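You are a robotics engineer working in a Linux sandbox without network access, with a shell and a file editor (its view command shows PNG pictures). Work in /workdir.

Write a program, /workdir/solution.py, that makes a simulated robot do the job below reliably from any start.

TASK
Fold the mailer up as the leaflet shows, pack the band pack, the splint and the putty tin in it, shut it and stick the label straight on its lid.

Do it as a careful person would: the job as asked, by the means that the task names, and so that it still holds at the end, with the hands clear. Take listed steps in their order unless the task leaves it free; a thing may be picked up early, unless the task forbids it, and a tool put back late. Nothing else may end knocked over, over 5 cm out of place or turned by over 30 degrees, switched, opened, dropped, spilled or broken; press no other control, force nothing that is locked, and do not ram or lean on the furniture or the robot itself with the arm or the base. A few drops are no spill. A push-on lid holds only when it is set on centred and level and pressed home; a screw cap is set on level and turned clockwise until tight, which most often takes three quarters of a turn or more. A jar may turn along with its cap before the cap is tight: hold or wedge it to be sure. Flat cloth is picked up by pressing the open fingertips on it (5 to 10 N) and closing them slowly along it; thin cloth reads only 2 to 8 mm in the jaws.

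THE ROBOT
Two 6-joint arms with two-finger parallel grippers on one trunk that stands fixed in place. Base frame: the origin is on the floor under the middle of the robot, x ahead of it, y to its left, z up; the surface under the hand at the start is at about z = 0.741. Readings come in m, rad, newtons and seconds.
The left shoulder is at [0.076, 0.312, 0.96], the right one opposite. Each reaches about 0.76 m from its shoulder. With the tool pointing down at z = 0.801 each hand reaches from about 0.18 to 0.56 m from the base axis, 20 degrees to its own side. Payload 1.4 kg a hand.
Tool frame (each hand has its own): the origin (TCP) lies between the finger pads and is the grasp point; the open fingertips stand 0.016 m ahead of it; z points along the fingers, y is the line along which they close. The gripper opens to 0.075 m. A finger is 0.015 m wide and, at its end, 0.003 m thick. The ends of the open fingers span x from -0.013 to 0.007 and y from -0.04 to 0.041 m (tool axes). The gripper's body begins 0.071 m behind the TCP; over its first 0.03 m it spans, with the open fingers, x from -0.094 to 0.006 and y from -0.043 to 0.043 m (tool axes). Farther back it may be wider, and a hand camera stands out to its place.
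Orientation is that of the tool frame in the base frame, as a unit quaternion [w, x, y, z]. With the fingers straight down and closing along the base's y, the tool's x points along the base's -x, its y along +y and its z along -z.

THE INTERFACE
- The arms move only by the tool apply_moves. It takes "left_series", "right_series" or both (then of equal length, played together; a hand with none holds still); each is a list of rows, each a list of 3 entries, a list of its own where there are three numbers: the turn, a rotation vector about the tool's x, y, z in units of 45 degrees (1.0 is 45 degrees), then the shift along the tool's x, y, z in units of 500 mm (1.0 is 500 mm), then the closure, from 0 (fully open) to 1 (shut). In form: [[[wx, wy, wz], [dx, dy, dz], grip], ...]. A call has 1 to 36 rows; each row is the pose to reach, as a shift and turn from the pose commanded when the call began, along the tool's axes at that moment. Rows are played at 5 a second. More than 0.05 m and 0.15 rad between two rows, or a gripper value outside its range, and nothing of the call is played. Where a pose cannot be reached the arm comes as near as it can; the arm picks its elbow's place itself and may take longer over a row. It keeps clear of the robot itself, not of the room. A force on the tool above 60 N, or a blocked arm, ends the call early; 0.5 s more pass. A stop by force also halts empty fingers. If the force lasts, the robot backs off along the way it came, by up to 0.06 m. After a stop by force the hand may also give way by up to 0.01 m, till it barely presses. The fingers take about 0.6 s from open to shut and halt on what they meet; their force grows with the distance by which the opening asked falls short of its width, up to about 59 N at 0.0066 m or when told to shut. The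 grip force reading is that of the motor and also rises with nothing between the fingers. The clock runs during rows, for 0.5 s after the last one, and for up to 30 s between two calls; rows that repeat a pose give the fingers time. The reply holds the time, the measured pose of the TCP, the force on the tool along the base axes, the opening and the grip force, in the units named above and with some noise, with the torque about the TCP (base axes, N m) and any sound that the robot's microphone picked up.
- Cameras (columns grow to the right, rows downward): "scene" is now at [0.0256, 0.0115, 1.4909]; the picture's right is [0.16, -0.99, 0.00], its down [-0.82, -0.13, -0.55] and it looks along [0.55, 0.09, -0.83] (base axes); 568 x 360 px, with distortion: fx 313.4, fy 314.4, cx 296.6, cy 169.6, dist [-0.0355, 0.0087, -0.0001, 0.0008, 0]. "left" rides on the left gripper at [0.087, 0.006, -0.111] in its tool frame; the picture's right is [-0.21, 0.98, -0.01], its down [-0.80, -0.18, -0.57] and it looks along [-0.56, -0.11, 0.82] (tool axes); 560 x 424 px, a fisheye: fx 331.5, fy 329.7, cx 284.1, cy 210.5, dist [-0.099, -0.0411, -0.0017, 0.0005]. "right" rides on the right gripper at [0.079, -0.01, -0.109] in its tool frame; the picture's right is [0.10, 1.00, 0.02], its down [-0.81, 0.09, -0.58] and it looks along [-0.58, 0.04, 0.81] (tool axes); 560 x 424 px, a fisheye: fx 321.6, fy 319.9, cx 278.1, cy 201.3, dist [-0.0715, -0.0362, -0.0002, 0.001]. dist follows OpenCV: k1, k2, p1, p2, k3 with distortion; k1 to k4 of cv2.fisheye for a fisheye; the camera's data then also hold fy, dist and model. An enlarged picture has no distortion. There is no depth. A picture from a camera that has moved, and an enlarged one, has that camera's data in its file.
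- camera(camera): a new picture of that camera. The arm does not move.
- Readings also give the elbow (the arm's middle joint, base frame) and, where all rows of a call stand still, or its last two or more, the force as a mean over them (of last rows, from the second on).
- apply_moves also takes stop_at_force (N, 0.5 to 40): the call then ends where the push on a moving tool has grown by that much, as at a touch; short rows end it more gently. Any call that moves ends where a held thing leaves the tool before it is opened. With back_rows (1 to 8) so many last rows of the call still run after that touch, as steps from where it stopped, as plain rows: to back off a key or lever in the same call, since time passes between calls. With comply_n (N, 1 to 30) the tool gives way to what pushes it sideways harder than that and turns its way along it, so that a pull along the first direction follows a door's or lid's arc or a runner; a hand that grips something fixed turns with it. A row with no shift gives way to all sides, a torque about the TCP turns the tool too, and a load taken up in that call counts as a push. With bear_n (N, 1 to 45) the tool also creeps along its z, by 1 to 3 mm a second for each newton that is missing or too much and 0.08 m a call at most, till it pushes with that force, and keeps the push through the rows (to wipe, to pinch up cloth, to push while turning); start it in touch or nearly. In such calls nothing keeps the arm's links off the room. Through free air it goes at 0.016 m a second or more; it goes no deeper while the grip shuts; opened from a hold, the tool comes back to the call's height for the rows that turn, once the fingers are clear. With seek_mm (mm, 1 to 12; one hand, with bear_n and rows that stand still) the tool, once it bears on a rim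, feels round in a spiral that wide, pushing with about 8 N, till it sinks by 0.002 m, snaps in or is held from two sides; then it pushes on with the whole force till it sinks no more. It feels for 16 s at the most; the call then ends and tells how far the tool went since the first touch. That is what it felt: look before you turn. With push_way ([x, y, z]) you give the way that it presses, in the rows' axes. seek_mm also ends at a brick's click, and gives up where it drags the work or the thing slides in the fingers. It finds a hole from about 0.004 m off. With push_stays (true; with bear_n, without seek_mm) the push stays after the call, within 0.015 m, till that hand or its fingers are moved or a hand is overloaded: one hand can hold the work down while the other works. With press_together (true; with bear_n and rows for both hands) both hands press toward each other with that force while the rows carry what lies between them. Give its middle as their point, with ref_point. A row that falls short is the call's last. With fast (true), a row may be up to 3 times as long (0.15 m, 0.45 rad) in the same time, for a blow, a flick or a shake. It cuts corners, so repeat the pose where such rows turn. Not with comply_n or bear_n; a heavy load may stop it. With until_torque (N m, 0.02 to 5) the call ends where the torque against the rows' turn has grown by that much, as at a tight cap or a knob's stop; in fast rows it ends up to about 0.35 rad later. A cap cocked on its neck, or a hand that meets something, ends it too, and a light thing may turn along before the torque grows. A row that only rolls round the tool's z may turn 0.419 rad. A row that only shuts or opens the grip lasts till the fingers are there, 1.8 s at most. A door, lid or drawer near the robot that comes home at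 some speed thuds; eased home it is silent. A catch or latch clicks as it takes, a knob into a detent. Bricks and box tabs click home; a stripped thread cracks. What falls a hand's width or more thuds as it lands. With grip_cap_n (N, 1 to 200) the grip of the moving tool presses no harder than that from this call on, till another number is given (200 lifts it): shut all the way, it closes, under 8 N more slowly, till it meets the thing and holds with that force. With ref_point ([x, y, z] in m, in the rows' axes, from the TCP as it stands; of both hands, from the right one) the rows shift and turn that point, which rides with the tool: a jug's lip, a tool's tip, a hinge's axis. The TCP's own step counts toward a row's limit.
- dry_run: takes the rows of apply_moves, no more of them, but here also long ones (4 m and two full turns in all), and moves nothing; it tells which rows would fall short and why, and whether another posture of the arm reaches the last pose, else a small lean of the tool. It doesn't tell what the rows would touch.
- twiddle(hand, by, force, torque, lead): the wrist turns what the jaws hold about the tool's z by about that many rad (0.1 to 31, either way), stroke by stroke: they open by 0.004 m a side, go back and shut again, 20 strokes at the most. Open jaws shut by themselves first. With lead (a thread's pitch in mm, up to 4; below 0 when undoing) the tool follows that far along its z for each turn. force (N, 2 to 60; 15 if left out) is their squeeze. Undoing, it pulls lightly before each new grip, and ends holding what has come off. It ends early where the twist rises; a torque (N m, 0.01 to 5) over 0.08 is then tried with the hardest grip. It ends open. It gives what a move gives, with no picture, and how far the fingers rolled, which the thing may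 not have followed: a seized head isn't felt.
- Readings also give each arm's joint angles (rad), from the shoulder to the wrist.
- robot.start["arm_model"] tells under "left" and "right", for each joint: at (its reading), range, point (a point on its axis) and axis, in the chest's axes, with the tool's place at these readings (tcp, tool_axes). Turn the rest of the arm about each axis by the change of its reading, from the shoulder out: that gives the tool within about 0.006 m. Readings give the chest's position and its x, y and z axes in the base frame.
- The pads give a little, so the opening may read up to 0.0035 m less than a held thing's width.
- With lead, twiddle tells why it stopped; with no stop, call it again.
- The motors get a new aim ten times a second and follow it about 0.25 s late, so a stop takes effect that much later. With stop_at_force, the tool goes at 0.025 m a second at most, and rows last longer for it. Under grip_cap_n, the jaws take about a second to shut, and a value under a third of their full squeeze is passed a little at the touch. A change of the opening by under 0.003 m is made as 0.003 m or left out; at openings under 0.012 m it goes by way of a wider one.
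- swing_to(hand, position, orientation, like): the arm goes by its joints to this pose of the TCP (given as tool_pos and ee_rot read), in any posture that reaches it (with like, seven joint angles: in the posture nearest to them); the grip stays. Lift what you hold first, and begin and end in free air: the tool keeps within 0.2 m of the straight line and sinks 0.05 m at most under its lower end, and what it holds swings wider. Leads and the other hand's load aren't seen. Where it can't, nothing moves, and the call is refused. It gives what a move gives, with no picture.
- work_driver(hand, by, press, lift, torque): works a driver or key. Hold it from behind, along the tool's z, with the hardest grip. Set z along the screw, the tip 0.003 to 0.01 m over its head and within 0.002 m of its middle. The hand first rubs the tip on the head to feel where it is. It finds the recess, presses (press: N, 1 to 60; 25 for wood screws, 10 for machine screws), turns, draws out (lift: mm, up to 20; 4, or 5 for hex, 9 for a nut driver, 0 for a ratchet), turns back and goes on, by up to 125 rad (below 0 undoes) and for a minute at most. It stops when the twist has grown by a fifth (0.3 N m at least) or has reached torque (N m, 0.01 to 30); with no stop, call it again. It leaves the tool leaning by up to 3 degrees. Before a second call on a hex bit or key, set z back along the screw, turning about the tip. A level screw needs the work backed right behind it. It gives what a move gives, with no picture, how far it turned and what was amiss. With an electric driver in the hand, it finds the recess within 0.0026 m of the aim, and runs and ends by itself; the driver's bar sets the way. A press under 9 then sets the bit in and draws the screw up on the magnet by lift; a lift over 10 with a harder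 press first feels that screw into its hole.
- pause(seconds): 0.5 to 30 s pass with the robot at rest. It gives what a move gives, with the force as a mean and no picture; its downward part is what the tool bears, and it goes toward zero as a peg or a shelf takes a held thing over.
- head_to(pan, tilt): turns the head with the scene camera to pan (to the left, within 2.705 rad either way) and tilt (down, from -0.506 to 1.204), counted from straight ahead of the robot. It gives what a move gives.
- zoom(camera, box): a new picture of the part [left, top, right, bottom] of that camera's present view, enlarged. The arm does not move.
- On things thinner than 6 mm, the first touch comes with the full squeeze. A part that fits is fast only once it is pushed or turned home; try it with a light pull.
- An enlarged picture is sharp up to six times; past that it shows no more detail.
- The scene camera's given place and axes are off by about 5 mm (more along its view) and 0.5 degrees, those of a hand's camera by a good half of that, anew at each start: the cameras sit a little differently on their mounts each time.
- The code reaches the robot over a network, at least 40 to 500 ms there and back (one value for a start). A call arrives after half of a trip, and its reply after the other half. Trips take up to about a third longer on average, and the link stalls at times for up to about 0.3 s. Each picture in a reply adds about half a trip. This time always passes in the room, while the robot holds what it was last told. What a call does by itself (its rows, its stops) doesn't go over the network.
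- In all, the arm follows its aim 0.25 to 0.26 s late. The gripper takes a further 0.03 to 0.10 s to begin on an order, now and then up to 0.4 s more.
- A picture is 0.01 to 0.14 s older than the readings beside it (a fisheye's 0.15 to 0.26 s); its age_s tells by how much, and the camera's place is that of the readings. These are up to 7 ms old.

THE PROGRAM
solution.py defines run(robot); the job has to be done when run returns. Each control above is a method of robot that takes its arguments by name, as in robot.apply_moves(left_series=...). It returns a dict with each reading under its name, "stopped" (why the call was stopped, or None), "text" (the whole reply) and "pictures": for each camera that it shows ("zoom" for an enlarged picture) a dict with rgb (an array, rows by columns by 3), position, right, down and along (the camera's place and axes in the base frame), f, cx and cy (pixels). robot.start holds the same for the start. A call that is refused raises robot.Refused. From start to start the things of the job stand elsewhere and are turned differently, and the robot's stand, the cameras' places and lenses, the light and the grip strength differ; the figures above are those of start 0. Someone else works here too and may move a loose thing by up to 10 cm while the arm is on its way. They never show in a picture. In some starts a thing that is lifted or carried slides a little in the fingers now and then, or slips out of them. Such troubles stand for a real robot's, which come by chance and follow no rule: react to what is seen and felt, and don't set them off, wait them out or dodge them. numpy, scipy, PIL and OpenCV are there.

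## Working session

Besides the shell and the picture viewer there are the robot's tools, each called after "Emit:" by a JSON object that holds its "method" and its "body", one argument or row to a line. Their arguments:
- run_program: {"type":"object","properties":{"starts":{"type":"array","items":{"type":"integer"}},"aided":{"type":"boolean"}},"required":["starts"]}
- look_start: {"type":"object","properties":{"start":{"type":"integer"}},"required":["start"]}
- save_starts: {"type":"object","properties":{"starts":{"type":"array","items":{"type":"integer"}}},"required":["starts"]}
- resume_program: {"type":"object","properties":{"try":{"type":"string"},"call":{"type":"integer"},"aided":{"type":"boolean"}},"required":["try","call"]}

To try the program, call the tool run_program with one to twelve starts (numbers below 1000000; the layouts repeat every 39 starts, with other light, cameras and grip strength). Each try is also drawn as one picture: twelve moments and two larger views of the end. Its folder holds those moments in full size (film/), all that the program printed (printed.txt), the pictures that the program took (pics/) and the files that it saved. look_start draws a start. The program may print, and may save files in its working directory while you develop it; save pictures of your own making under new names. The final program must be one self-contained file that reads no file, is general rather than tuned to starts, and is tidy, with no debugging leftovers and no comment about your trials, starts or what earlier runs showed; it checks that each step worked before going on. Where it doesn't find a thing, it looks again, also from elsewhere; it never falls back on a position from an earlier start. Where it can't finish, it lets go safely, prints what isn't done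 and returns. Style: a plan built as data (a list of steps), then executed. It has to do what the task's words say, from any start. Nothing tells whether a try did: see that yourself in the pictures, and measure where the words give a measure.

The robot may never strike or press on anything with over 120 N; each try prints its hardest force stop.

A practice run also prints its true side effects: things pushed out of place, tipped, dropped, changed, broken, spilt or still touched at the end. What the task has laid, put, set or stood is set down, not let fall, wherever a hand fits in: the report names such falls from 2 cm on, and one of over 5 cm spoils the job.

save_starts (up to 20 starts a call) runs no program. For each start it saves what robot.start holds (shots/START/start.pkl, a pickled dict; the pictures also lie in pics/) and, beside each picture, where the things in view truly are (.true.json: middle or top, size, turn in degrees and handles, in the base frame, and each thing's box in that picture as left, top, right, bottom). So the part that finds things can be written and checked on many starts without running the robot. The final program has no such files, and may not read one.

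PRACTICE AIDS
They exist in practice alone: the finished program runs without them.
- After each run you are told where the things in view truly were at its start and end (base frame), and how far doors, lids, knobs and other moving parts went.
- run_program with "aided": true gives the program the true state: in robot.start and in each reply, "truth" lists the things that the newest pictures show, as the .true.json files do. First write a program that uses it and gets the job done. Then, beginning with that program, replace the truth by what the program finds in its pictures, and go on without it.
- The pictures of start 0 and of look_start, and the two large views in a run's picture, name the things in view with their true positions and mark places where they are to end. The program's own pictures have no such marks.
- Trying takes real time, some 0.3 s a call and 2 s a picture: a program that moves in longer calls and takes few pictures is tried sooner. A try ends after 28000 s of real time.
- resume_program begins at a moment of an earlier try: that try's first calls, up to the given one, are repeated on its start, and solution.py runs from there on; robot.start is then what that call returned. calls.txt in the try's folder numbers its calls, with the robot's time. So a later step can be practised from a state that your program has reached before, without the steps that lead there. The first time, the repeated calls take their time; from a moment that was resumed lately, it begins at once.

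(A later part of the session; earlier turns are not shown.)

Emit:
{"method": "run_program", "body": {
  "starts": [2000,2001,2002,2003,2004,2005,2006,2007,2008,2009,2010,2011],
  "aided": false
}}

```text
start 2000: the program ran to its end; ended at 1517 s after 921 calls; force stops 0; side effects: kit band broken; picture: runs/176_start2000/film.png
truly, at the start (base frame, m): mailer middle [0.41, -0.058, 0.745], turned -108.0 degrees; band pack middle [0.538, 0.242, 0.753], turned -97.0 degrees; mailer inside top [0.414, -0.06, 0.747], turned -108.0 degrees; splint middle [0.329, 0.233, 0.753], turned 97.0 degrees; putty tin middle [0.356, -0.394, 0.753], turned 56.0 degrees; label middle [0.609, -0.357, 0.819], turned -66.0 degrees; mailer left front ear middle [0.362, 0.091, 0.745], turned to -0.0 degrees (shut 90.0, open 0.0); mailer front wall middle [0.322, -0.03, 0.745], turned to 0.0 degrees (shut 90.0, open 0.0); mailer left outer wall middle [0.451, 0.07, 0.745], turned to 0.0 degrees (shut 90.0, open 0.0); mailer left wall top middle [0.462, 0.103, 0.745], turned to 0.0 degrees (shut 90.0, open 0.0); mailer left inner wall middle [0.472, 0.136, 0.745], turned to 0.0 degrees (shut 90.0, open 0.0); mailer right inner wall middle [0.348, -0.253, 0.745], turned to 0.0 degrees (shut 90.0, open 0.0); mailer right wall top middle [0.359, -0.22, 0.745], turned to 0.0 degrees (shut 90.0, open 0.0); mailer right outer wall middle [0.369, -0.187, 0.745], turned to 0.0 degrees (shut 90.0, open 0.0); mailer right front ear middle [0.284, -0.152, 0.745], turned to -0.0 degrees (shut 90.0, open 0.0); mailer left back ear middle [0.536, 0.035, 0.745], turned to 0.0 degrees (shut 90.0, open 0.0)
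truly, at the end (base frame, m): mailer middle [0.394, 0.031, 0.745], turned -95.0 degrees; band pack middle [0.494, 0.251, 0.753], turned -97.0 degrees; mailer inside top [0.398, 0.031, 0.747], turned -95.0 degrees; splint middle [0.393, 0.446, 0.753], turned -179.0 degrees; putty tin middle [0.356, -0.394, 0.753], turned 56.0 degrees; label middle [0.609, -0.357, 0.819], turned -66.0 degrees; mailer left lid wing middle [0.466, 0.141, 0.869], turned to 1.2 degrees (shut 90.0, open 0.0); mailer left wall top middle [0.402, 0.131, 0.809], turned to 79.3 degrees (shut 90.0, open 0.0); mailer left outer wall middle [0.403, 0.134, 0.777], turned to 89.7 degrees (shut 90.0, open 0.0); mailer left inner wall middle [0.402, 0.127, 0.778], turned to 99.9 degrees (shut 90.0, open 0.0); mailer right lid wing middle [0.447, -0.089, 0.869], turned to 0.0 degrees (shut 90.0, open 0.0); mailer right wall top middle [0.386, -0.069, 0.809], turned to 79.8 degrees (shut 90.0, open 0.0); label feeder middle [0.643, -0.342, 0.781], turned -66.0 degrees; mailer right outer wall middle [0.386, -0.072, 0.777], turned to 89.6 degrees (shut 90.0, open 0.0); mailer right inner wall middle [0.386, -0.065, 0.778], turned to 99.5 degrees (shut 90.0, open 0.0)
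truly, parts that move: mailer left front ear turns from 90 (shut) to 0 (open) degrees: -0 at the start, -50.6 to 145.4 on the way, 89.6 at the end; mailer front wall turns from 90 (shut) to 0 (open) degrees: 0 at the start, 0 to 154 on the way, 90.2 at the end; mailer left outer wall turns from 90 (shut) to 0 (open) degrees: 0 at the start, -2.3 to 90.4 on the way, 89.7 at the end; mailer left wall top turns from 90 (shut) to 0 (open) degrees: 0 at the start, -0.1 to 80.3 on the way, 79.3 at the end; mailer left inner wall turns from 90 (shut) to 0 (open) degrees: 0 at the start, 0 to 111.3 on the way, 99.9 at the end; mailer right inner wall turns from 90 (shut) to 0 (open) degrees: 0 at the start, 0 to 110.7 on the way, 99.5 at the end; mailer right wall top turns from 90 (shut) to 0 (open) degrees: 0 at the start, 0 to 89.7 on the way, 79.8 at the end; mailer right outer wall turns from 90 (shut) to 0 (open) degrees: 0 at the start, -0.1 to 92.7 on the way, 89.6 at the end
Could not make room: the band pack is not between the fingers.
Could not pack the band pack: the band pack is not between the fingers.
Could not pack the band pack: the band pack is not between the fingers.
Could not pack the band pack: the band pack is not between the fingers.
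Could not pack the band pack: the band pack is not between the fingers.
Could not pack the band pack: the band pack is not between the fingers.
Could not pack the band pack: the band pack is not between the fingers.
Could not pack the band pack: the band pack is not between the fingers.
Could not pack the band pack: the band pack is not between the fingers.
Could not pack the band pack: the band pack is not between the fingers.
Not done: pack the band pack; pack the splint; pack the putty tin; bend the lid's wings; bend the tuck flap; fold the tuck flap; fold the left wing; fold the right wing; shut the lid; press the lid home; stick the label on; see that the lid has stayed shut

start 2001: the program ran to its end; ended at 1500 s after 654 calls; force stops 0; side effects: none; picture: runs/176_start2001/film.png
truly, at the start (base frame, m): mailer middle [0.45, 0.119, 0.736], turned -84.0 degrees; band pack middle [0.473, -0.23, 0.743], turned -16.0 degrees; mailer inside top [0.454, 0.119, 0.737], turned -84.0 degrees; splint middle [0.573, 0.466, 0.744], turned 74.0 degrees; putty tin middle [0.482, 0.424, 0.743], turned 27.0 degrees; label middle [0.66, -0.149, 0.809], turned -109.0 degrees; mailer left inner wall middle [0.429, 0.322, 0.736], turned to 0.0 degrees (shut 90.0, open 0.0); mailer left front ear middle [0.346, 0.236, 0.736], turned to -0.0 degrees (shut 90.0, open 0.0); mailer left wall top middle [0.432, 0.288, 0.736], turned to 0.0 degrees (shut 90.0, open 0.0); mailer right inner wall middle [0.472, -0.084, 0.736], turned to 0.0 degrees (shut 90.0, open 0.0); mailer left outer wall middle [0.436, 0.253, 0.736], turned to 0.0 degrees (shut 90.0, open 0.0)
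truly, at the end (base frame, m): mailer middle [0.411, 0.076, 0.736], turned -89.0 degrees; putty tin middle [0.417, 0.071, 0.746], turned 29.0 degrees; label middle [0.504, -0.064, 0.735], turned -138.0 degrees; mailer left wall top middle [0.409, 0.176, 0.799], turned to 78.7 degrees (shut 90.0, open 0.0); mailer left outer wall middle [0.409, 0.179, 0.767], turned to 89.7 degrees (shut 90.0, open 0.0); mailer left inner wall middle [0.409, 0.172, 0.769], turned to 100.5 degrees (shut 90.0, open 0.0); mailer left lid wing middle [0.41, 0.168, 0.773], turned to 89.1 degrees (shut 90.0, open 0.0); mailer lid middle [0.411, 0.076, 0.796], turned to 91.1 degrees (shut 90.0, open 0.0); mailer front wall middle [0.349, 0.075, 0.767], turned to 89.3 degrees (shut 90.0, open 0.0); mailer tuck flap middle [0.352, 0.075, 0.766], turned to 88.5 degrees (shut 90.0, open 0.0)
truly, parts that move: mailer left inner wall turns from 90 (shut) to 0 (open) degrees: 0 at the start, 0 to 110.7 on the way, 100.5 at the end; mailer left front ear turns from 90 (shut) to 0 (open) degrees: -0 at the start, -53.7 to 145.7 on the way, 89.6 at the end; mailer left wall top turns from 90 (shut) to 0 (open) degrees: 0 at the start, 0 to 79.6 on the way, 78.7 at the end; mailer right inner wall turns from 90 (shut) to 0 (open) degrees: 0 at the start, 0 to 109.6 on the way, 99.3 at the end; mailer left outer wall turns from 90 (shut) to 0 (open) degrees: 0 at the start, -0.1 to 90.6 on the way, 89.7 at the end; mailer left back ear turns from 90 (shut) to 0 (open) degrees: 0 at the start, -23.1 to 145.4 on the way, 89.6 at the end; mailer front wall turns from 90 (shut) to 0 (open) degrees: 0 at the start, 0 to 154.9 on the way, 89.3 at the end; mailer back wall turns from 90 (shut) to 0 (open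) degrees: -0 at the start, -0.9 to 152.1 on the way, 91.1 at the end
Could not stick the label on: the label is not to be seen.
Could not stick the label on: the label is not to be seen.
Could not stick the label on: the label is not to be seen.
Not done: stick the label on

start 2002: the program ran to its end; ended at 1524 s after 647 calls; force stops 0; side effects: none; picture: runs/176_start2002/film.png
truly, at the start (base frame, m): mailer middle [0.454, 0.065, 0.744], turned 35.0 degrees; band pack middle [0.607, -0.306, 0.752], turned 35.0 degrees; mailer inside top [0.452, 0.068, 0.746], turned 35.0 degrees; splint middle [0.228, 0.353, 0.752], turned -179.0 degrees; putty tin middle [0.53, 0.379, 0.752], turned -123.0 degrees; label middle [0.515, -0.19, 0.818], turned -63.0 degrees; mailer lid middle [0.348, 0.216, 0.744], turned to -0.0 degrees (shut 90.0, open 0.0); mailer back wall middle [0.401, 0.141, 0.744], turned to -0.0 degrees (shut 90.0, open 0.0); mailer left lid wing middle [0.253, 0.15, 0.744], turned to 0.0 degrees (shut 90.0, open 0.0); mailer left back ear middle [0.297, 0.066, 0.744], turned to 0.0 degrees (shut 90.0, open 0.0); mailer tuck flap middle [0.298, 0.287, 0.744], turned to -0.0 degrees (shut 90.0, open 0.0); mailer right lid wing middle [0.442, 0.283, 0.744], turned to 0.0 degrees (shut 90.0, open 0.0); mailer right back ear middle [0.506, 0.213, 0.744], turned to 0.0 degrees (shut 90.0, open 0.0); mailer left outer wall middle [0.344, -0.013, 0.744], turned to 0.0 degrees (shut 90.0, open 0.0); mailer left wall top middle [0.316, -0.033, 0.744], turned to 0.0 degrees (shut 90.0, open 0.0); mailer right outer wall middle [0.565, 0.143, 0.744], turned to 0.0 degrees (shut 90.0, open 0.0)
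truly, at the end (base frame, m): mailer middle [0.416, 0.052, 0.744], turned -95.0 degrees; putty tin middle [0.425, 0.046, 0.755], turned -128.0 degrees; label middle [0.412, 0.035, 0.807], turned -94.0 degrees; mailer left wall top middle [0.425, 0.152, 0.808], turned to 79.9 degrees (shut 90.0, open 0.0); mailer left front ear middle [0.39, 0.155, 0.775], turned to 89.5 degrees (shut 90.0, open 0.0); mailer left outer wall middle [0.425, 0.155, 0.776], turned to 89.6 degrees (shut 90.0, open 0.0); mailer left inner wall middle [0.424, 0.148, 0.777], turned to 99.4 degrees (shut 90.0, open 0.0); mailer left lid wing middle [0.424, 0.144, 0.781], turned to 89.1 degrees (shut 90.0, open 0.0)
truly, parts that move: mailer lid turns from 90 (shut) to 0 (open) degrees: -0 at the start, -0.1 to 91.1 on the way, 91 at the end; mailer back wall turns from 90 (shut) to 0 (open) degrees: -0 at the start, -2.1 to 150.5 on the way, 91.2 at the end; mailer left lid wing turns from 90 (shut) to 0 (open) degrees: 0 at the start, -0.3 to 144.8 on the way, 89.1 at the end; mailer left back ear turns from 90 (shut) to 0 (open) degrees: 0 at the start, -23.7 to 143.8 on the way, 89.6 at the end; mailer tuck flap turns from 90 (shut) to 0 (open) degrees: -0 at the start, -0.2 to 119 on the way, 88.6 at the end; mailer right lid wing turns from 90 (shut) to 0 (open) degrees: 0 at the start, -12.2 to 150.9 on the way, 89.1 at the end; mailer right back ear turns from 90 (shut) to 0 (open) degrees: 0 at the start, -36.4 to 144.4 on the way, 89.6 at the end; mailer left outer wall turns from 90 (shut) to 0 (open) degrees: 0 at the start, 0 to 90.6 on the way, 89.6 at the end
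Could not pack the splint: the splint has been moved.
Done.

start 2003: the program ran to its end; ended at 1772 s after 640 calls; force stops 0; side effects: none; picture: runs/176_start2003/film.png
truly, at the start (base frame, m): mailer middle [0.358, 0.046, 0.742], turned -103.0 degrees; band pack middle [0.435, -0.244, 0.75], turned 64.0 degrees; mailer inside top [0.362, 0.045, 0.744], turned -103.0 degrees; splint middle [0.556, 0.255, 0.75], turned 156.0 degrees; putty tin middle [0.235, 0.328, 0.751], turned -56.0 degrees; label middle [0.555, -0.246, 0.816], turned -101.0 degrees; mailer left outer wall middle [0.388, 0.178, 0.742], turned to 0.0 degrees (shut 90.0, open 0.0); mailer left wall top middle [0.396, 0.212, 0.742], turned to 0.0 degrees (shut 90.0, open 0.0); mailer left front ear middle [0.297, 0.191, 0.742], turned to -0.0 degrees (shut 90.0, open 0.0); mailer left inner wall middle [0.404, 0.245, 0.742], turned to 0.0 degrees (shut 90.0, open 0.0); mailer left back ear middle [0.476, 0.15, 0.742], turned to 0.0 degrees (shut 90.0, open 0.0); mailer front wall middle [0.268, 0.067, 0.742], turned to 0.0 degrees (shut 90.0, open 0.0); mailer right front ear middle [0.24, -0.057, 0.742], turned to -0.0 degrees (shut 90.0, open 0.0); mailer right outer wall middle [0.327, -0.085, 0.742], turned to 0.0 degrees (shut 90.0, open 0.0); mailer right wall top middle [0.32, -0.119, 0.742], turned to 0.0 degrees (shut 90.0, open 0.0); mailer right inner wall middle [0.312, -0.153, 0.742], turned to 0.0 degrees (shut 90.0, open 0.0)
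truly, at the end (base frame, m): mailer middle [0.408, 0.04, 0.742], turned -94.0 degrees; putty tin middle [0.418, 0.033, 0.754], turned 5.0 degrees; label middle [0.408, 0.025, 0.805], turned -93.0 degrees; mailer left wall top middle [0.415, 0.14, 0.806], turned to 79.7 degrees (shut 90.0, open 0.0); mailer left front ear middle [0.381, 0.143, 0.773], turned to 89.6 degrees (shut 90.0, open 0.0); mailer left outer wall middle [0.415, 0.144, 0.774], turned to 89.6 degrees (shut 90.0, open 0.0); mailer left inner wall middle [0.415, 0.137, 0.776], turned to 99.5 degrees (shut 90.0, open 0.0); mailer left lid wing middle [0.415, 0.133, 0.78], turned to 89.1 degrees (shut 90.0, open 0.0); label feeder middle [0.591, -0.253, 0.778], turned -100.0 degrees
truly, parts that move: mailer left outer wall turns from 90 (shut) to 0 (open) degrees: 0 at the start, 0 to 90.5 on the way, 89.6 at the end; mailer left wall top turns from 90 (shut) to 0 (open) degrees: 0 at the start, 0 to 79.7 on the way, 79.7 at the end; mailer left front ear turns from 90 (shut) to 0 (open) degrees: -0 at the start, -29.1 to 149.2 on the way, 89.6 at the end; mailer left inner wall turns from 90 (shut) to 0 (open) degrees: 0 at the start, 0 to 108.5 on the way, 99.5 at the end; mailer left back ear turns from 90 (shut) to 0 (open) degrees: 0 at the start, -25.1 to 139.5 on the way, 89.6 at the end; mailer front wall turns from 90 (shut) to 0 (open) degrees: 0 at the start, 0 to 148.6 on the way, 89.3 at the end; mailer right front ear turns from 90 (shut) to 0 (open) degrees: -0 at the start, -29.1 to 150 on the way, 89.5 at the end; mailer right outer wall turns from 90 (shut) to 0 (open) degrees: 0 at the start, -2.5 to 90.7 on the way, 89.6 at the end
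Done.

start 2004: the program ran to its end; ended at 1592 s after 660 calls; force stops 0; side effects: none; picture: runs/176_start2004/film.png
truly, at the start (base frame, m): mailer middle [0.323, 0.014, 0.736], turned -93.0 degrees; band pack middle [0.309, -0.443, 0.743], turned 134.0 degrees; mailer inside top [0.327, 0.014, 0.737], turned -93.0 degrees; splint middle [0.568, 0.254, 0.743], turned -26.0 degrees; putty tin middle [0.444, 0.223, 0.743], turned 19.0 degrees; label middle [0.553, -0.284, 0.809], turned -55.0 degrees; mailer right inner wall middle [0.312, -0.19, 0.736], turned to 0.0 degrees (shut 90.0, open 0.0); mailer right wall top middle [0.314, -0.155, 0.736], turned to 0.0 degrees (shut 90.0, open 0.0); mailer right outer wall middle [0.316, -0.121, 0.736], turned to 0.0 degrees (shut 90.0, open 0.0); mailer right back ear middle [0.408, -0.118, 0.736], turned to 0.0 degrees (shut 90.0, open 0.0); mailer right front ear middle [0.225, -0.108, 0.736], turned to -0.0 degrees (shut 90.0, open 0.0); mailer left outer wall middle [0.33, 0.149, 0.736], turned to 0.0 degrees (shut 90.0, open 0.0); mailer left wall top middle [0.332, 0.184, 0.736], turned to 0.0 degrees (shut 90.0, open 0.0); mailer right lid wing middle [0.502, -0.111, 0.736], turned to 0.0 degrees (shut 90.0, open 0.0); mailer left front ear middle [0.238, 0.146, 0.736], turned to -0.0 degrees (shut 90.0, open 0.0); mailer left inner wall middle [0.334, 0.218, 0.736], turned to 0.0 degrees (shut 90.0, open 0.0)
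truly, at the end (base frame, m): mailer middle [0.397, -0.002, 0.736], turned -93.0 degrees; putty tin middle [0.405, -0.013, 0.746], turned 24.0 degrees; label middle [0.391, -0.014, 0.798], turned -90.0 degrees; mailer right wall top middle [0.393, -0.102, 0.799], turned to 80.3 degrees (shut 90.0, open 0.0); mailer left wall top middle [0.402, 0.098, 0.799], turned to 80.1 degrees (shut 90.0, open 0.0); mailer right front ear middle [0.358, -0.1, 0.766], turned to 89.5 degrees (shut 90.0, open 0.0); mailer left front ear middle [0.368, 0.1, 0.766], turned to 89.5 degrees (shut 90.0, open 0.0); mailer right outer wall middle [0.393, -0.105, 0.767], turned to 89.6 degrees (shut 90.0, open 0.0); label feeder middle [0.584, -0.262, 0.772], turned -55.0 degrees; mailer right inner wall middle [0.393, -0.098, 0.769], turned to 99.0 degrees (shut 90.0, open 0.0); mailer left outer wall middle [0.402, 0.101, 0.767], turned to 89.6 degrees (shut 90.0, open 0.0); mailer right lid wing middle [0.393, -0.094, 0.773], turned to 89.1 degrees (shut 90.0, open 0.0); mailer left inner wall middle [0.402, 0.094, 0.769], turned to 99.1 degrees (shut 90.0, open 0.0); mailer left lid wing middle [0.402, 0.09, 0.773], turned to 89.1 degrees (shut 90.0, open 0.0); mailer right back ear middle [0.426, -0.104, 0.765], turned to 89.6 degrees (shut 90.0, open 0.0)
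truly, parts that move: mailer right inner wall turns from 90 (shut) to 0 (open) degrees: 0 at the start, 0 to 108.9 on the way, 99 at the end; mailer right wall top turns from 90 (shut) to 0 (open) degrees: 0 at the start, 0 to 80.3 on the way, 80.3 at the end; mailer right outer wall turns from 90 (shut) to 0 (open) degrees: 0 at the start, 0 to 91.8 on the way, 89.6 at the end; mailer right back ear turns from 90 (shut) to 0 (open) degrees: 0 at the start, -24.6 to 143.3 on the way, 89.6 at the end; mailer right front ear turns from 90 (shut) to 0 (open) degrees: -0 at the start, -29.8 to 143.3 on the way, 89.5 at the end; mailer left outer wall turns from 90 (shut) to 0 (open) degrees: 0 at the start, -2.1 to 90.6 on the way, 89.6 at the end; mailer left wall top turns from 90 (shut) to 0 (open) degrees: 0 at the start, -0.1 to 80.1 on the way, 80.1 at the end; mailer right lid wing turns from 90 (shut) to 0 (open) degrees: 0 at the start, 0 to 148.5 on the way, 89.1 at the end
Could not make room: the putty tin is not between the fingers.
Done.

start 2005: the program ran to its end; ended at 1532 s after 644 calls; force stops 0; side effects: none; picture: runs/176_start2005/film.png
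truly, at the start (base frame, m): mailer middle [0.389, -0.086, 0.738], turned -90.0 degrees; band pack middle [0.492, 0.205, 0.745], turned 34.0 degrees; mailer inside top [0.393, -0.086, 0.739], turned -90.0 degrees; splint middle [0.321, -0.378, 0.745], turned 49.0 degrees; putty tin middle [0.342, 0.283, 0.745], turned 126.0 degrees; label middle [0.514, -0.319, 0.811], turned -111.0 degrees; mailer left front ear middle [0.297, 0.041, 0.738], turned to -0.0 degrees (shut 90.0, open 0.0); mailer right front ear middle [0.297, -0.214, 0.738], turned to -0.0 degrees (shut 90.0, open 0.0); mailer front wall middle [0.296, -0.086, 0.738], turned to 0.0 degrees (shut 90.0, open 0.0); mailer left outer wall middle [0.389, 0.049, 0.738], turned to 0.0 degrees (shut 90.0, open 0.0); mailer left wall top middle [0.389, 0.083, 0.738], turned to 0.0 degrees (shut 90.0, open 0.0); mailer right outer wall middle [0.389, -0.221, 0.738], turned to 0.0 degrees (shut 90.0, open 0.0); mailer left inner wall middle [0.389, 0.118, 0.738], turned to 0.0 degrees (shut 90.0, open 0.0); mailer right wall top middle [0.389, -0.256, 0.738], turned to 0.0 degrees (shut 90.0, open 0.0); mailer right inner wall middle [0.389, -0.291, 0.738], turned to 0.0 degrees (shut 90.0, open 0.0); mailer right back ear middle [0.481, -0.214, 0.738], turned to 0.0 degrees (shut 90.0, open 0.0)
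truly, at the end (base frame, m): mailer middle [0.412, 0.04, 0.738], turned -90.0 degrees; putty tin middle [0.431, 0.031, 0.748], turned 134.0 degrees; label middle [0.413, 0.025, 0.8], turned -89.0 degrees; label feeder middle [0.548, -0.333, 0.774], turned -111.0 degrees; mailer left wall top middle [0.412, 0.14, 0.802], turned to 80.2 degrees (shut 90.0, open 0.0); mailer left front ear middle [0.378, 0.14, 0.769], turned to 89.5 degrees (shut 90.0, open 0.0); mailer left outer wall middle [0.412, 0.143, 0.77], turned to 89.6 degrees (shut 90.0, open 0.0); mailer left inner wall middle [0.412, 0.136, 0.771], turned to 99.0 degrees (shut 90.0, open 0.0); mailer left lid wing middle [0.412, 0.132, 0.775], turned to 89.1 degrees (shut 90.0, open 0.0)
truly, parts that move: mailer left front ear turns from 90 (shut) to 0 (open) degrees: -0 at the start, -29.8 to 147.6 on the way, 89.5 at the end; mailer right front ear turns from 90 (shut) to 0 (open) degrees: -0 at the start, -29.8 to 147 on the way, 89.5 at the end; mailer front wall turns from 90 (shut) to 0 (open) degrees: 0 at the start, 0 to 148.8 on the way, 89.2 at the end; mailer left outer wall turns from 90 (shut) to 0 (open) degrees: 0 at the start, 0 to 91.1 on the way, 89.6 at the end; mailer left wall top turns from 90 (shut) to 0 (open) degrees: 0 at the start, 0 to 80.2 on the way, 80.2 at the end; mailer right outer wall turns from 90 (shut) to 0 (open) degrees: 0 at the start, -2.1 to 90.5 on the way, 89.6 at the end; mailer left inner wall turns from 90 (shut) to 0 (open) degrees: 0 at the start, 0 to 110.3 on the way, 99 at the end; mailer right wall top turns from 90 (shut) to 0 (open) degrees: 0 at the start, 0 to 81.2 on the way, 81.2 at the end
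Done.

start 2006: the program ran to its end; ended at 241 s after 175 calls; force stops 0; side effects: none; picture: runs/176_start2006/film.png
truly, at the start (base frame, m): mailer middle [0.421, -0.007, 0.745], turned -99.0 degrees; band pack middle [0.514, -0.39, 0.752], turned 62.0 degrees; mailer inside top [0.425, -0.008, 0.746], turned -99.0 degrees; splint middle [0.333, 0.254, 0.753], turned 40.0 degrees; putty tin middle [0.465, 0.385, 0.753], turned 88.0 degrees; label middle [0.661, -0.263, 0.818], turned -116.0 degrees; mailer right front ear middle [0.31, -0.118, 0.745], turned to -0.0 degrees (shut 90.0, open 0.0); mailer right outer wall middle [0.399, -0.14, 0.745], turned to 0.0 degrees (shut 90.0, open 0.0); mailer right wall top middle [0.393, -0.174, 0.745], turned to 0.0 degrees (shut 90.0, open 0.0); mailer right inner wall middle [0.388, -0.208, 0.745], turned to 0.0 degrees (shut 90.0, open 0.0); mailer front wall middle [0.329, 0.008, 0.745], turned to 0.0 degrees (shut 90.0, open 0.0); mailer left front ear middle [0.351, 0.134, 0.745], turned to -0.0 degrees (shut 90.0, open 0.0); mailer right back ear middle [0.491, -0.148, 0.745], turned to 0.0 degrees (shut 90.0, open 0.0); mailer left outer wall middle [0.443, 0.126, 0.745], turned to 0.0 degrees (shut 90.0, open 0.0); mailer left wall top middle [0.449, 0.161, 0.745], turned to 0.0 degrees (shut 90.0, open 0.0); mailer back wall middle [0.513, -0.022, 0.745], turned to -0.0 degrees (shut 90.0, open 0.0)
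truly, at the end (base frame, m): mailer middle [0.421, -0.007, 0.745], turned -99.0 degrees; band pack middle [0.514, -0.39, 0.752], turned 62.0 degrees; mailer inside top [0.425, -0.008, 0.746], turned -99.0 degrees; splint middle [0.333, 0.254, 0.753], turned 40.0 degrees; putty tin middle [0.465, 0.385, 0.753], turned 88.0 degrees; label middle [0.661, -0.263, 0.818], turned -116.0 degrees; mailer right inner wall middle [0.388, -0.208, 0.745], turned to 0.0 degrees (shut 90.0, open 0.0); mailer right wall top middle [0.393, -0.174, 0.745], turned to 0.0 degrees (shut 90.0, open 0.0); mailer left inner wall middle [0.454, 0.195, 0.745], turned to 0.0 degrees (shut 90.0, open 0.0); mailer left front ear middle [0.351, 0.134, 0.745], turned to -0.0 degrees (shut 90.0, open 0.0); mailer right front ear middle [0.31, -0.118, 0.745], turned to -0.0 degrees (shut 90.0, open 0.0); mailer right outer wall middle [0.399, -0.14, 0.745], turned to 0.0 degrees (shut 90.0, open 0.0); mailer left wall top middle [0.449, 0.161, 0.745], turned to 0.0 degrees (shut 90.0, open 0.0); mailer left outer wall middle [0.443, 0.126, 0.745], turned to 0.0 degrees (shut 90.0, open 0.0); mailer right back ear middle [0.491, -0.148, 0.745], turned to 0.0 degrees (shut 90.0, open 0.0)
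truly, parts that move: mailer right front ear turns from 90 (shut) to 0 (open) degrees: -0 at the start, -0 to -0 on the way, -0 at the end; mailer right outer wall turns from 90 (shut) to 0 (open) degrees: 0 at the start, 0 to 0 on the way, 0 at the end; mailer right wall top turns from 90 (shut) to 0 (open) degrees: 0 at the start, 0 to 0 on the way, 0 at the end; mailer right inner wall turns from 90 (shut) to 0 (open) degrees: 0 at the start, 0 to 0 on the way, 0 at the end; mailer front wall turns from 90 (shut) to 0 (open) degrees: 0 at the start, 0 to 0 on the way, 0 at the end; mailer left front ear turns from 90 (shut) to 0 (open) degrees: -0 at the start, -0 to -0 on the way, -0 at the end; mailer right back ear turns from 90 (shut) to 0 (open) degrees: 0 at the start, 0 to 0 on the way, 0 at the end; mailer left outer wall turns from 90 (shut) to 0 (open) degrees: 0 at the start, 0 to 0 on the way, 0 at the end
Not done: gauge the left hand; gauge the right hand; prise up an ear; raise the ear as a handle; crease the front wall; lift the front wall; lift the lid; stand the back wall up; stand the front wall up; turn in the left back ear; turn in the left front ear; turn in the right back ear; turn in the right front ear; crease the left side; raise the left side; crease the right side; raise the right side; lock the left side; lock the right side; pack the band pack; pack the splint; pack the putty tin; bend the lid's wings; bend the tuck flap; fold the tuck flap; fold the left wing; fold the right wing; shut the lid; press the lid home; stick the label on; see that the lid has stayed shut

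start 2007: the program ran to its end; ended at 1678 s after 689 calls; force stops 0; side effects: kit band broken; picture: runs/176_start2007/film.png
truly, at the start (base frame, m): mailer middle [0.304, 0.117, 0.749], turned -98.0 degrees; band pack middle [0.343, 0.451, 0.756], turned 103.0 degrees; mailer inside top [0.308, 0.116, 0.75], turned -98.0 degrees; splint middle [0.233, -0.177, 0.757], turned 96.0 degrees; putty tin middle [0.257, 0.416, 0.756], turned -162.0 degrees; label middle [0.442, -0.198, 0.822], turned -61.0 degrees; mailer right outer wall middle [0.285, -0.017, 0.749], turned to 0.0 degrees (shut 90.0, open 0.0); mailer right wall top middle [0.28, -0.051, 0.749], turned to 0.0 degrees (shut 90.0, open 0.0); mailer right front ear middle [0.195, 0.004, 0.749], turned to -0.0 degrees (shut 90.0, open 0.0); mailer right inner wall middle [0.275, -0.085, 0.749], turned to 0.0 degrees (shut 90.0, open 0.0); mailer right back ear middle [0.377, -0.022, 0.749], turned to 0.0 degrees (shut 90.0, open 0.0); mailer front wall middle [0.212, 0.13, 0.749], turned to 0.0 degrees (shut 90.0, open 0.0); mailer left wall top middle [0.329, 0.285, 0.749], turned to 0.0 degrees (shut 90.0, open 0.0); mailer left front ear middle [0.232, 0.256, 0.749], turned to -0.0 degrees (shut 90.0, open 0.0); mailer left outer wall middle [0.324, 0.251, 0.749], turned to 0.0 degrees (shut 90.0, open 0.0); mailer left inner wall middle [0.334, 0.319, 0.749], turned to 0.0 degrees (shut 90.0, open 0.0)
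truly, at the end (base frame, m): mailer middle [0.423, 0.059, 0.749], turned -94.0 degrees; putty tin middle [0.434, 0.06, 0.76], turned 75.0 degrees; label middle [0.416, 0.041, 0.811], turned -94.0 degrees; mailer left wall top middle [0.43, 0.158, 0.812], turned to 78.0 degrees (shut 90.0, open 0.0); mailer left front ear middle [0.396, 0.161, 0.779], turned to 89.6 degrees (shut 90.0, open 0.0); mailer left outer wall middle [0.43, 0.162, 0.78], turned to 89.7 degrees (shut 90.0, open 0.0); mailer left inner wall middle [0.43, 0.155, 0.782], turned to 101.2 degrees (shut 90.0, open 0.0); mailer left lid wing middle [0.43, 0.151, 0.786], turned to 89.1 degrees (shut 90.0, open 0.0); label feeder middle [0.475, -0.18, 0.785], turned -61.0 degrees; mailer leaflet middle [0.698, 0.454, 0.88], turned -98.0 degrees; mailer front wall middle [0.361, 0.063, 0.78], turned to 89.2 degrees (shut 90.0, open 0.0); mailer tuck flap middle [0.364, 0.063, 0.779], turned to 88.5 degrees (shut 90.0, open 0.0)
truly, parts that move: mailer right outer wall turns from 90 (shut) to 0 (open) degrees: 0 at the start, -2.1 to 90.4 on the way, 89.6 at the end; mailer right wall top turns from 90 (shut) to 0 (open) degrees: 0 at the start, 0 to 144.7 on the way, 80.4 at the end; mailer right front ear turns from 90 (shut) to 0 (open) degrees: -0 at the start, -27.9 to 146.3 on the way, 89.5 at the end; mailer right inner wall turns from 90 (shut) to 0 (open) degrees: 0 at the start, -62.6 to 106 on the way, 98.8 at the end; mailer right back ear turns from 90 (shut) to 0 (open) degrees: 0 at the start, -39.5 to 142.9 on the way, 89.6 at the end; mailer front wall turns from 90 (shut) to 0 (open) degrees: 0 at the start, 0 to 148.3 on the way, 89.2 at the end; mailer left wall top turns from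 90 (shut) to 0 (open) degrees: 0 at the start, 0 to 80.4 on the way, 78 at the end; mailer left front ear turns from 90 (shut) to 0 (open) degrees: -0 at the start, -27.9 to 148 on the way, 89.6 at the end
Could not lock the right side: there is no place for the mailer where the hands have room.
Could not lock the right side: there is no place for the mailer where the hands have room.
Done.

start 2008: the program ran to its end; ended at 1582 s after 652 calls; force stops 0; side effects: none; picture: runs/176_start2008/film.png
truly, at the start (base frame, m): mailer middle [0.377, -0.01, 0.736], turned -115.0 degrees; band pack middle [0.332, 0.357, 0.743], turned -116.0 degrees; mailer inside top [0.381, -0.012, 0.737], turned -115.0 degrees; splint middle [0.232, -0.329, 0.743], turned 60.0 degrees; putty tin middle [0.226, 0.34, 0.743], turned -111.0 degrees; label middle [0.539, -0.277, 0.809], turned -121.0 degrees; mailer right outer wall middle [0.321, -0.133, 0.736], turned to 0.0 degrees (shut 90.0, open 0.0); mailer right wall top middle [0.307, -0.164, 0.736], turned to 0.0 degrees (shut 90.0, open 0.0); mailer left front ear middle [0.347, 0.144, 0.736], turned to -0.0 degrees (shut 90.0, open 0.0); mailer right inner wall middle [0.292, -0.195, 0.736], turned to 0.0 degrees (shut 90.0, open 0.0); mailer right front ear middle [0.241, -0.088, 0.736], turned to -0.0 degrees (shut 90.0, open 0.0); mailer front wall middle [0.293, 0.029, 0.736], turned to 0.0 degrees (shut 90.0, open 0.0); mailer right back ear middle [0.408, -0.164, 0.736], turned to 0.0 degrees (shut 90.0, open 0.0); mailer left outer wall middle [0.434, 0.113, 0.736], turned to 0.0 degrees (shut 90.0, open 0.0); mailer left wall top middle [0.448, 0.145, 0.736], turned to 0.0 degrees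 (shut 90.0, open 0.0); mailer left inner wall middle [0.462, 0.176, 0.736], turned to 0.0 degrees (shut 90.0, open 0.0)
truly, at the end (base frame, m): mailer middle [0.431, 0.039, 0.736], turned -89.0 degrees; putty tin middle [0.441, 0.041, 0.746], turned -168.0 degrees; label middle [0.429, 0.027, 0.798], turned -88.0 degrees; mailer left wall top middle [0.428, 0.14, 0.799], turned to 80.5 degrees (shut 90.0, open 0.0); label feeder middle [0.57, -0.296, 0.772], turned -121.0 degrees; mailer left front ear middle [0.394, 0.139, 0.766], turned to 89.5 degrees (shut 90.0, open 0.0); mailer left outer wall middle [0.428, 0.143, 0.767], turned to 89.6 degrees (shut 90.0, open 0.0); mailer left inner wall middle [0.429, 0.136, 0.769], turned to 98.8 degrees (shut 90.0, open 0.0); mailer left lid wing middle [0.429, 0.132, 0.773], turned to 89.1 degrees (shut 90.0, open 0.0)
truly, parts that move: mailer right outer wall turns from 90 (shut) to 0 (open) degrees: 0 at the start, 0 to 92.1 on the way, 89.6 at the end; mailer right wall top turns from 90 (shut) to 0 (open) degrees: 0 at the start, -0.1 to 81.1 on the way, 81.1 at the end; mailer left front ear turns from 90 (shut) to 0 (open) degrees: -0 at the start, -32.1 to 146.7 on the way, 89.5 at the end; mailer right inner wall turns from 90 (shut) to 0 (open) degrees: 0 at the start, 0 to 108.4 on the way, 98.2 at the end; mailer right front ear turns from 90 (shut) to 0 (open) degrees: -0 at the start, -32.1 to 146 on the way, 89.5 at the end; mailer front wall turns from 90 (shut) to 0 (open) degrees: 0 at the start, 0 to 149.4 on the way, 89.3 at the end; mailer right back ear turns from 90 (shut) to 0 (open) degrees: 0 at the start, -30.4 to 144.5 on the way, 89.6 at the end; mailer left outer wall turns from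 90 (shut) to 0 (open) degrees: 0 at the start, -2.6 to 90.4 on the way, 89.6 at the end
Done.

start 2009: the program ran to its end; ended at 1531 s after 621 calls; force stops 0; side effects: none; picture: runs/176_start2009/film.png
truly, at the start (base frame, m): mailer middle [0.309, 0.08, 0.744], turned -92.0 degrees; band pack middle [0.373, -0.409, 0.751], turned -5.0 degrees; mailer inside top [0.313, 0.08, 0.745], turned -92.0 degrees; splint middle [0.449, 0.275, 0.751], turned -2.0 degrees; putty tin middle [0.534, 0.352, 0.752], turned 76.0 degrees; label middle [0.484, -0.267, 0.817], turned -96.0 degrees; mailer right wall top middle [0.302, -0.09, 0.744], turned to 0.0 degrees (shut 90.0, open 0.0); mailer left outer wall middle [0.314, 0.215, 0.744], turned to 0.0 degrees (shut 90.0, open 0.0); mailer right inner wall middle [0.301, -0.124, 0.744], turned to 0.0 degrees (shut 90.0, open 0.0); mailer right outer wall middle [0.303, -0.055, 0.744], turned to 0.0 degrees (shut 90.0, open 0.0); mailer left wall top middle [0.315, 0.25, 0.744], turned to 0.0 degrees (shut 90.0, open 0.0); mailer left back ear middle [0.405, 0.204, 0.744], turned to 0.0 degrees (shut 90.0, open 0.0); mailer right back ear middle [0.395, -0.051, 0.744], turned to 0.0 degrees (shut 90.0, open 0.0); mailer left inner wall middle [0.316, 0.284, 0.744], turned to 0.0 degrees (shut 90.0, open 0.0); mailer left front ear middle [0.222, 0.211, 0.744], turned to -0.0 degrees (shut 90.0, open 0.0); mailer right front ear middle [0.212, -0.044, 0.744], turned to -0.0 degrees (shut 90.0, open 0.0)
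truly, at the end (base frame, m): mailer middle [0.389, 0.067, 0.744], turned -95.0 degrees; putty tin middle [0.405, 0.059, 0.755], turned 67.0 degrees; label middle [0.383, 0.054, 0.806], turned -94.0 degrees; mailer left wall top middle [0.398, 0.167, 0.807], turned to 80.3 degrees (shut 90.0, open 0.0); mailer left front ear middle [0.364, 0.17, 0.774], turned to 89.5 degrees (shut 90.0, open 0.0); mailer left outer wall middle [0.398, 0.171, 0.775], turned to 89.6 degrees (shut 90.0, open 0.0); mailer left inner wall middle [0.397, 0.163, 0.777], turned to 98.9 degrees (shut 90.0, open 0.0); mailer left lid wing middle [0.397, 0.159, 0.781], turned to 89.1 degrees (shut 90.0, open 0.0); label feeder middle [0.521, -0.271, 0.78], turned -96.0 degrees; mailer front wall middle [0.327, 0.073, 0.775], turned to 89.3 degrees (shut 90.0, open 0.0); mailer tuck flap middle [0.33, 0.073, 0.774], turned to 88.5 degrees (shut 90.0, open 0.0); mailer lid middle [0.389, 0.067, 0.804], turned to 91.1 degrees (shut 90.0, open 0.0)
truly, parts that move: mailer right wall top turns from 90 (shut) to 0 (open) degrees: 0 at the start, 0 to 81.1 on the way, 81.1 at the end; mailer left outer wall turns from 90 (shut) to 0 (open) degrees: 0 at the start, -2.4 to 90.7 on the way, 89.6 at the end; mailer right inner wall turns from 90 (shut) to 0 (open) degrees: 0 at the start, 0 to 109.8 on the way, 98.2 at the end; mailer right outer wall turns from 90 (shut) to 0 (open) degrees: 0 at the start, 0 to 91.7 on the way, 89.6 at the end; mailer left wall top turns from 90 (shut) to 0 (open) degrees: 0 at the start, -0.1 to 80.3 on the way, 80.3 at the end; mailer left back ear turns from 90 (shut) to 0 (open) degrees: 0 at the start, -12.3 to 139.1 on the way, 89.6 at the end; mailer right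 back ear turns from 90 (shut) to 0 (open) degrees: 0 at the start, -29.4 to 144.7 on the way, 89.6 at the end; mailer left inner wall turns from 90 (shut) to 0 (open) degrees: 0 at the start, 0 to 109.4 on the way, 98.9 at the end
Could not pack the putty tin: the putty tin has been moved.
Done.

start 2010: the program ran to its end; ended at 1540 s after 581 calls; force stops 0; side effects: none; picture: runs/176_start2010/film.png
truly, at the start (base frame, m): mailer middle [0.401, 0.052, 0.75], turned -112.0 degrees; band pack middle [0.499, -0.321, 0.758], turned -150.0 degrees; mailer inside top [0.405, 0.05, 0.752], turned -112.0 degrees; splint middle [0.383, 0.369, 0.757], turned 93.0 degrees; putty tin middle [0.596, 0.262, 0.759], turned -143.0 degrees; label middle [0.689, -0.256, 0.824], turned -72.0 degrees; mailer left front ear middle [0.364, 0.204, 0.75], turned to -0.0 degrees (shut 90.0, open 0.0); mailer left outer wall middle [0.452, 0.177, 0.75], turned to 0.0 degrees (shut 90.0, open 0.0); mailer left wall top middle [0.465, 0.209, 0.75], turned to 0.0 degrees (shut 90.0, open 0.0); mailer left inner wall middle [0.478, 0.241, 0.75], turned to 0.0 degrees (shut 90.0, open 0.0); mailer front wall middle [0.315, 0.086, 0.75], turned to 0.0 degrees (shut 90.0, open 0.0); mailer left back ear middle [0.534, 0.136, 0.75], turned to 0.0 degrees (shut 90.0, open 0.0); mailer back wall middle [0.488, 0.017, 0.75], turned to -0.0 degrees (shut 90.0, open 0.0); mailer right front ear middle [0.269, -0.032, 0.75], turned to -0.0 degrees (shut 90.0, open 0.0); mailer left lid wing middle [0.616, 0.089, 0.75], turned to 0.0 degrees (shut 90.0, open 0.0); mailer right outer wall middle [0.351, -0.073, 0.75], turned to 0.0 degrees (shut 90.0, open 0.0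)
truly, at the end (base frame, m): mailer middle [0.406, 0.014, 0.75], turned -95.0 degrees; putty tin middle [0.415, 0.01, 0.762], turned -146.0 degrees; label middle [0.403, -0.004, 0.813], turned -93.0 degrees; mailer left wall top middle [0.414, 0.114, 0.814], turned to 78.9 degrees (shut 90.0, open 0.0); mailer left front ear middle [0.38, 0.117, 0.781], turned to 89.6 degrees (shut 90.0, open 0.0); mailer left outer wall middle [0.415, 0.117, 0.782], turned to 89.7 degrees (shut 90.0, open 0.0); mailer left inner wall middle [0.414, 0.11, 0.784], turned to 100.3 degrees (shut 90.0, open 0.0); mailer left lid wing middle [0.414, 0.106, 0.788], turned to 89.1 degrees (shut 90.0, open 0.0); mailer right wall top middle [0.397, -0.086, 0.814], turned to 80.0 degrees (shut 90.0, open 0.0); mailer right front ear middle [0.363, -0.083, 0.781], turned to 89.5 degrees (shut 90.0, open 0.0); mailer right outer wall middle [0.397, -0.089, 0.782], turned to 89.6 degrees (shut 90.0, open 0.0); mailer right inner wall middle [0.397, -0.082, 0.783], turned to 99.2 degrees (shut 90.0, open 0.0); mailer right lid wing middle [0.398, -0.078, 0.788], turned to 89.1 degrees (shut 90.0, open 0.0)
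truly, parts that move: mailer left front ear turns from 90 (shut) to 0 (open) degrees: -0 at the start, -45.3 to 146.3 on the way, 89.6 at the end; mailer left outer wall turns from 90 (shut) to 0 (open) degrees: 0 at the start, -2.4 to 90.4 on the way, 89.7 at the end; mailer left wall top turns from 90 (shut) to 0 (open) degrees: 0 at the start, -0.1 to 80.2 on the way, 78.9 at the end; mailer left inner wall turns from 90 (shut) to 0 (open) degrees: 0 at the start, 0 to 111.2 on the way, 100.3 at the end; mailer front wall turns from 90 (shut) to 0 (open) degrees: 0 at the start, 0 to 152.6 on the way, 89.2 at the end; mailer left back ear turns from 90 (shut) to 0 (open) degrees: 0 at the start, -36.6 to 144.3 on the way, 89.6 at the end; mailer back wall turns from 90 (shut) to 0 (open) degrees: -0 at the start, -1.1 to 150.1 on the way, 91.2 at the end; mailer right front ear turns from 90 (shut) to 0 (open) degrees: -0 at the start, -45.3 to 146.4 on the way, 89.5 at the end
Done.

start 2011: the program ran to its end; ended at 1615 s after 708 calls; force stops 0; side effects: kit label is still touched; picture: runs/176_start2011/film.png
truly, at the start (base frame, m): mailer middle [0.448, 0.075, 0.739], turned -108.0 degrees; band pack middle [0.497, -0.253, 0.747], turned -118.0 degrees; mailer inside top [0.452, 0.074, 0.741], turned -108.0 degrees; splint middle [0.61, 0.389, 0.747], turned 114.0 degrees; putty tin middle [0.523, 0.386, 0.747], turned -65.0 degrees; label middle [0.647, -0.159, 0.813], turned -113.0 degrees; mailer left front ear middle [0.399, 0.224, 0.739], turned to -0.0 degrees (shut 90.0, open 0.0); mailer right inner wall middle [0.387, -0.119, 0.739], turned to 0.0 degrees (shut 90.0, open 0.0); mailer left inner wall middle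 [0.51, 0.27, 0.739], turned to 0.0 degrees (shut 90.0, open 0.0); mailer left wall top middle [0.499, 0.237, 0.739], turned to 0.0 degrees (shut 90.0, open 0.0); mailer right wall top middle [0.397, -0.087, 0.739], turned to 0.0 degrees (shut 90.0, open 0.0)
truly, at the end (base frame, m): putty tin middle [0.42, 0.046, 0.75], turned -81.0 degrees; label middle [0.399, -0.402, 1.046], turned -107.0 degrees; mailer left wall top middle [0.409, 0.148, 0.803], turned to 79.3 degrees (shut 90.0, open 0.0); mailer left outer wall middle [0.409, 0.151, 0.771], turned to 89.7 degrees (shut 90.0, open 0.0); mailer left inner wall middle [0.409, 0.144, 0.773], turned to 99.9 degrees (shut 90.0, open 0.0)
truly, parts that move: mailer left front ear turns from 90 (shut) to 0 (open) degrees: -0 at the start, -51.8 to 148.1 on the way, 89.6 at the end; mailer right inner wall turns from 90 (shut) to 0 (open) degrees: 0 at the start, 0 to 109.3 on the way, 99 at the end; mailer left inner wall turns from 90 (shut) to 0 (open) degrees: 0 at the start, 0 to 110.7 on the way, 99.9 at the end; mailer left wall top turns from 90 (shut) to 0 (open) degrees: 0 at the start, -0.1 to 80.4 on the way, 79.3 at the end; mailer right wall top turns from 90 (shut) to 0 (open) degrees: 0 at the start, 0 to 91.9 on the way, 80.3 at the end; mailer left outer wall turns from 90 (shut) to 0 (open) degrees: 0 at the start, -2.4 to 90.6 on the way, 89.7 at the end; mailer front wall turns from 90 (shut) to 0 (open) degrees: 0 at the start, 0 to 154.3 on the way, 89.2 at the end; mailer left back ear turns from 90 (shut) to 0 (open) degrees: 0 at the start, -22.8 to 144.4 on the way, 89.6 at the end
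Could not pack the putty tin: the putty tin is not between the fingers.
Could not stick the label on: the label is not to be seen.
Could not stick the label on: the label is not to be seen.
Could not stick the label on: the label is not to be seen.
Not done: stick the label on
```

```bash
cd /workdir; for s in 2000 2001 2006 2007 2011; do echo $s $(ls runs/176_start$s/pics | grep png | grep -v zoom | sed 's/.png//' | tr '\n' ' ') "zooms:" $(ls runs/176_start$s/pics | grep zoom.png | wc -l); done; cat tools/pic.py; ls runs/176_start2000 runs/176_start2000/film
```

```text
2000 000_left 000_right 000_scene 006_scene 007_scene 009_scene 011_scene 013_scene 015_scene 020_left 024_left 028_left 031_left 035_left 039_left 042_left 046_left 050_left 053_left 059_right 063_right 067_right 070_right 074_right 078_right 082_right 086_right 089_right 093_right 200_left 223_left 269_scene 276_scene 278_scene 287_scene 289_scene 296_scene 315_scene 322_scene 324_scene 334_scene 338_scene 354_scene 362_scene 364_scene 374_scene 376_scene 385_scene 402_scene 409_scene 411_scene 422_scene 424_scene 433_scene 449_scene 457_scene 459_scene 468_scene 470_scene 479_scene 497_scene 505_scene 507_scene 517_scene 519_scene 527_scene 546_scene 554_scene 556_scene 566_scene 568_scene 576_scene 676_scene 684_scene 686_scene 696_scene 698_scene 707_scene 740_scene 748_scene 750_scene 760_scene 762_scene 769_scene 787_left 804_left 822_left 838_left 867_left 901_left 931_left 949_left 965_left zooms: 304
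2001 000_left 000_right 000_scene 006_scene 007_scene 009_scene 011_scene 013_scene 016_scene 020_left 024_left 027_left 031_left 035_left 039_left 043_left 047_left 051_left 054_left 061_right 065_right 069_right 072_right 076_right 079_right 083_right 087_right 090_right 094_right 366_right 464_right 490_left 512_left 630_scene 669_scene 673_scene 674_scene 678_scene 679_scene 683_scene 686_scene 690_scene 691_scene 695_scene 696_scene 700_scene 703_scene 707_scene 708_scene 712_scene 713_scene zooms: 124
2006 000_left 000_right 000_scene 006_scene 007_scene 009_scene 011_scene 013_scene 015_scene 019_left 023_left 026_left 030_left 033_left 037_left 041_left 044_left 048_left 051_left 057_left 061_left 064_left 068_left 071_left 075_left 079_left 082_left 086_left 089_left 095_left 099_left 102_left 106_left 109_left 113_left 116_left 120_left 123_left 127_left 133_left 136_left 140_left 143_left 146_left 150_left 153_left 157_left 160_left 163_left 169_left 173_left 176_left 179_left 182_left 186_left 189_left 192_left 195_left 199_left zooms: 10
2007 000_left 000_right 000_scene 006_scene 007_scene 009_scene 011_scene 013_scene 015_scene 019_left 023_left 027_left 030_left 034_left 038_left 042_left 045_left 049_left 053_left 060_right 064_right 067_right 071_right 074_right 078_right 081_right 085_right 088_right 092_right 531_left 556_right 578_left 716_scene zooms: 138
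2011 000_left 000_right 000_scene 006_scene 007_scene 009_scene 011_scene 013_scene 015_scene 019_left 023_left 027_left 030_left 034_left 038_left 042_left 045_left 049_left 053_left 060_right 064_right 067_right 071_right 074_right 078_right 082_right 085_right 089_right 092_right 138_left 481_right 506_left 528_left 549_left 682_scene 724_scene 728_scene 729_scene 733_scene 734_scene 738_scene 741_scene 745_scene 746_scene 750_scene 751_scene 755_scene 758_scene 762_scene 763_scene 767_scene 768_scene zooms: 130
"""python3 tools/pic.py RUN:CALL[,CALL] ... [cols=3 scale=.8 crop=l,t,r,b] -> tmp/m.png ; last zoom at or before the call"""
import sys,glob,cv2,numpy as np
def zoomfile(run,call):
    d='/workdir/runs/'+run;C=[int(l.split()[0]) for l in open(d+'/calls.txt') if l.split()[-1]=='zoom'];F=sorted(glob.glob(d+'/pics/*zoom.png'),key=lambda f:int(f.split('/')[-1].split('_')[0]))
    C=C[len(C)-len(F):];return F[max(k for k,c in enumerate(C) if c<=call)]
if __name__=='__main__':
    o=dict(cols='3',scale='.8',crop='');o.update(a.split('=') for a in sys.argv[1:] if '=' in a);ims=[]
    for a in sys.argv[1:]:
        if ':' in a:
            r,cs=a.split(':')
            for c in cs.split(','):
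                im=cv2.imread(zoomfile(r,int(c)));im=cv2.resize(im,(568,360))
                if o['crop']: l,t,R,b=map(int,o['crop'].split(','));im=im[t:b,l:R]
                im=cv2.resize(im,None,fx=float(o['scale']),fy=float(o['scale']),interpolation=cv2.INTER_AREA);cv2.putText(im,r.split('start')[1]+'#'+c,(3,12),0,.4,(0,255,255));ims.append(im)
    c=min(int(o['cols']),len(ims));ims+=[ims[0]*0]*(-len(ims)%c);cv2.imwrite('/workdir/tmp/m.png',np.vstack([np.hstack(ims[i:i+c]) for i in range(0,len(ims),c)]))
runs/176_start2000:
calls.txt
film
film.png
pics
printed.txt
solution.py

runs/176_start2000/film:
00_0s.png
01_208s.png
02_544s.png
03_676s.png
04_776s.png
05_845s.png
06_908s.png
07_1108s.png
08_1120s.png
09_1189s.png
10_1263s.png
11_1517s.png
```

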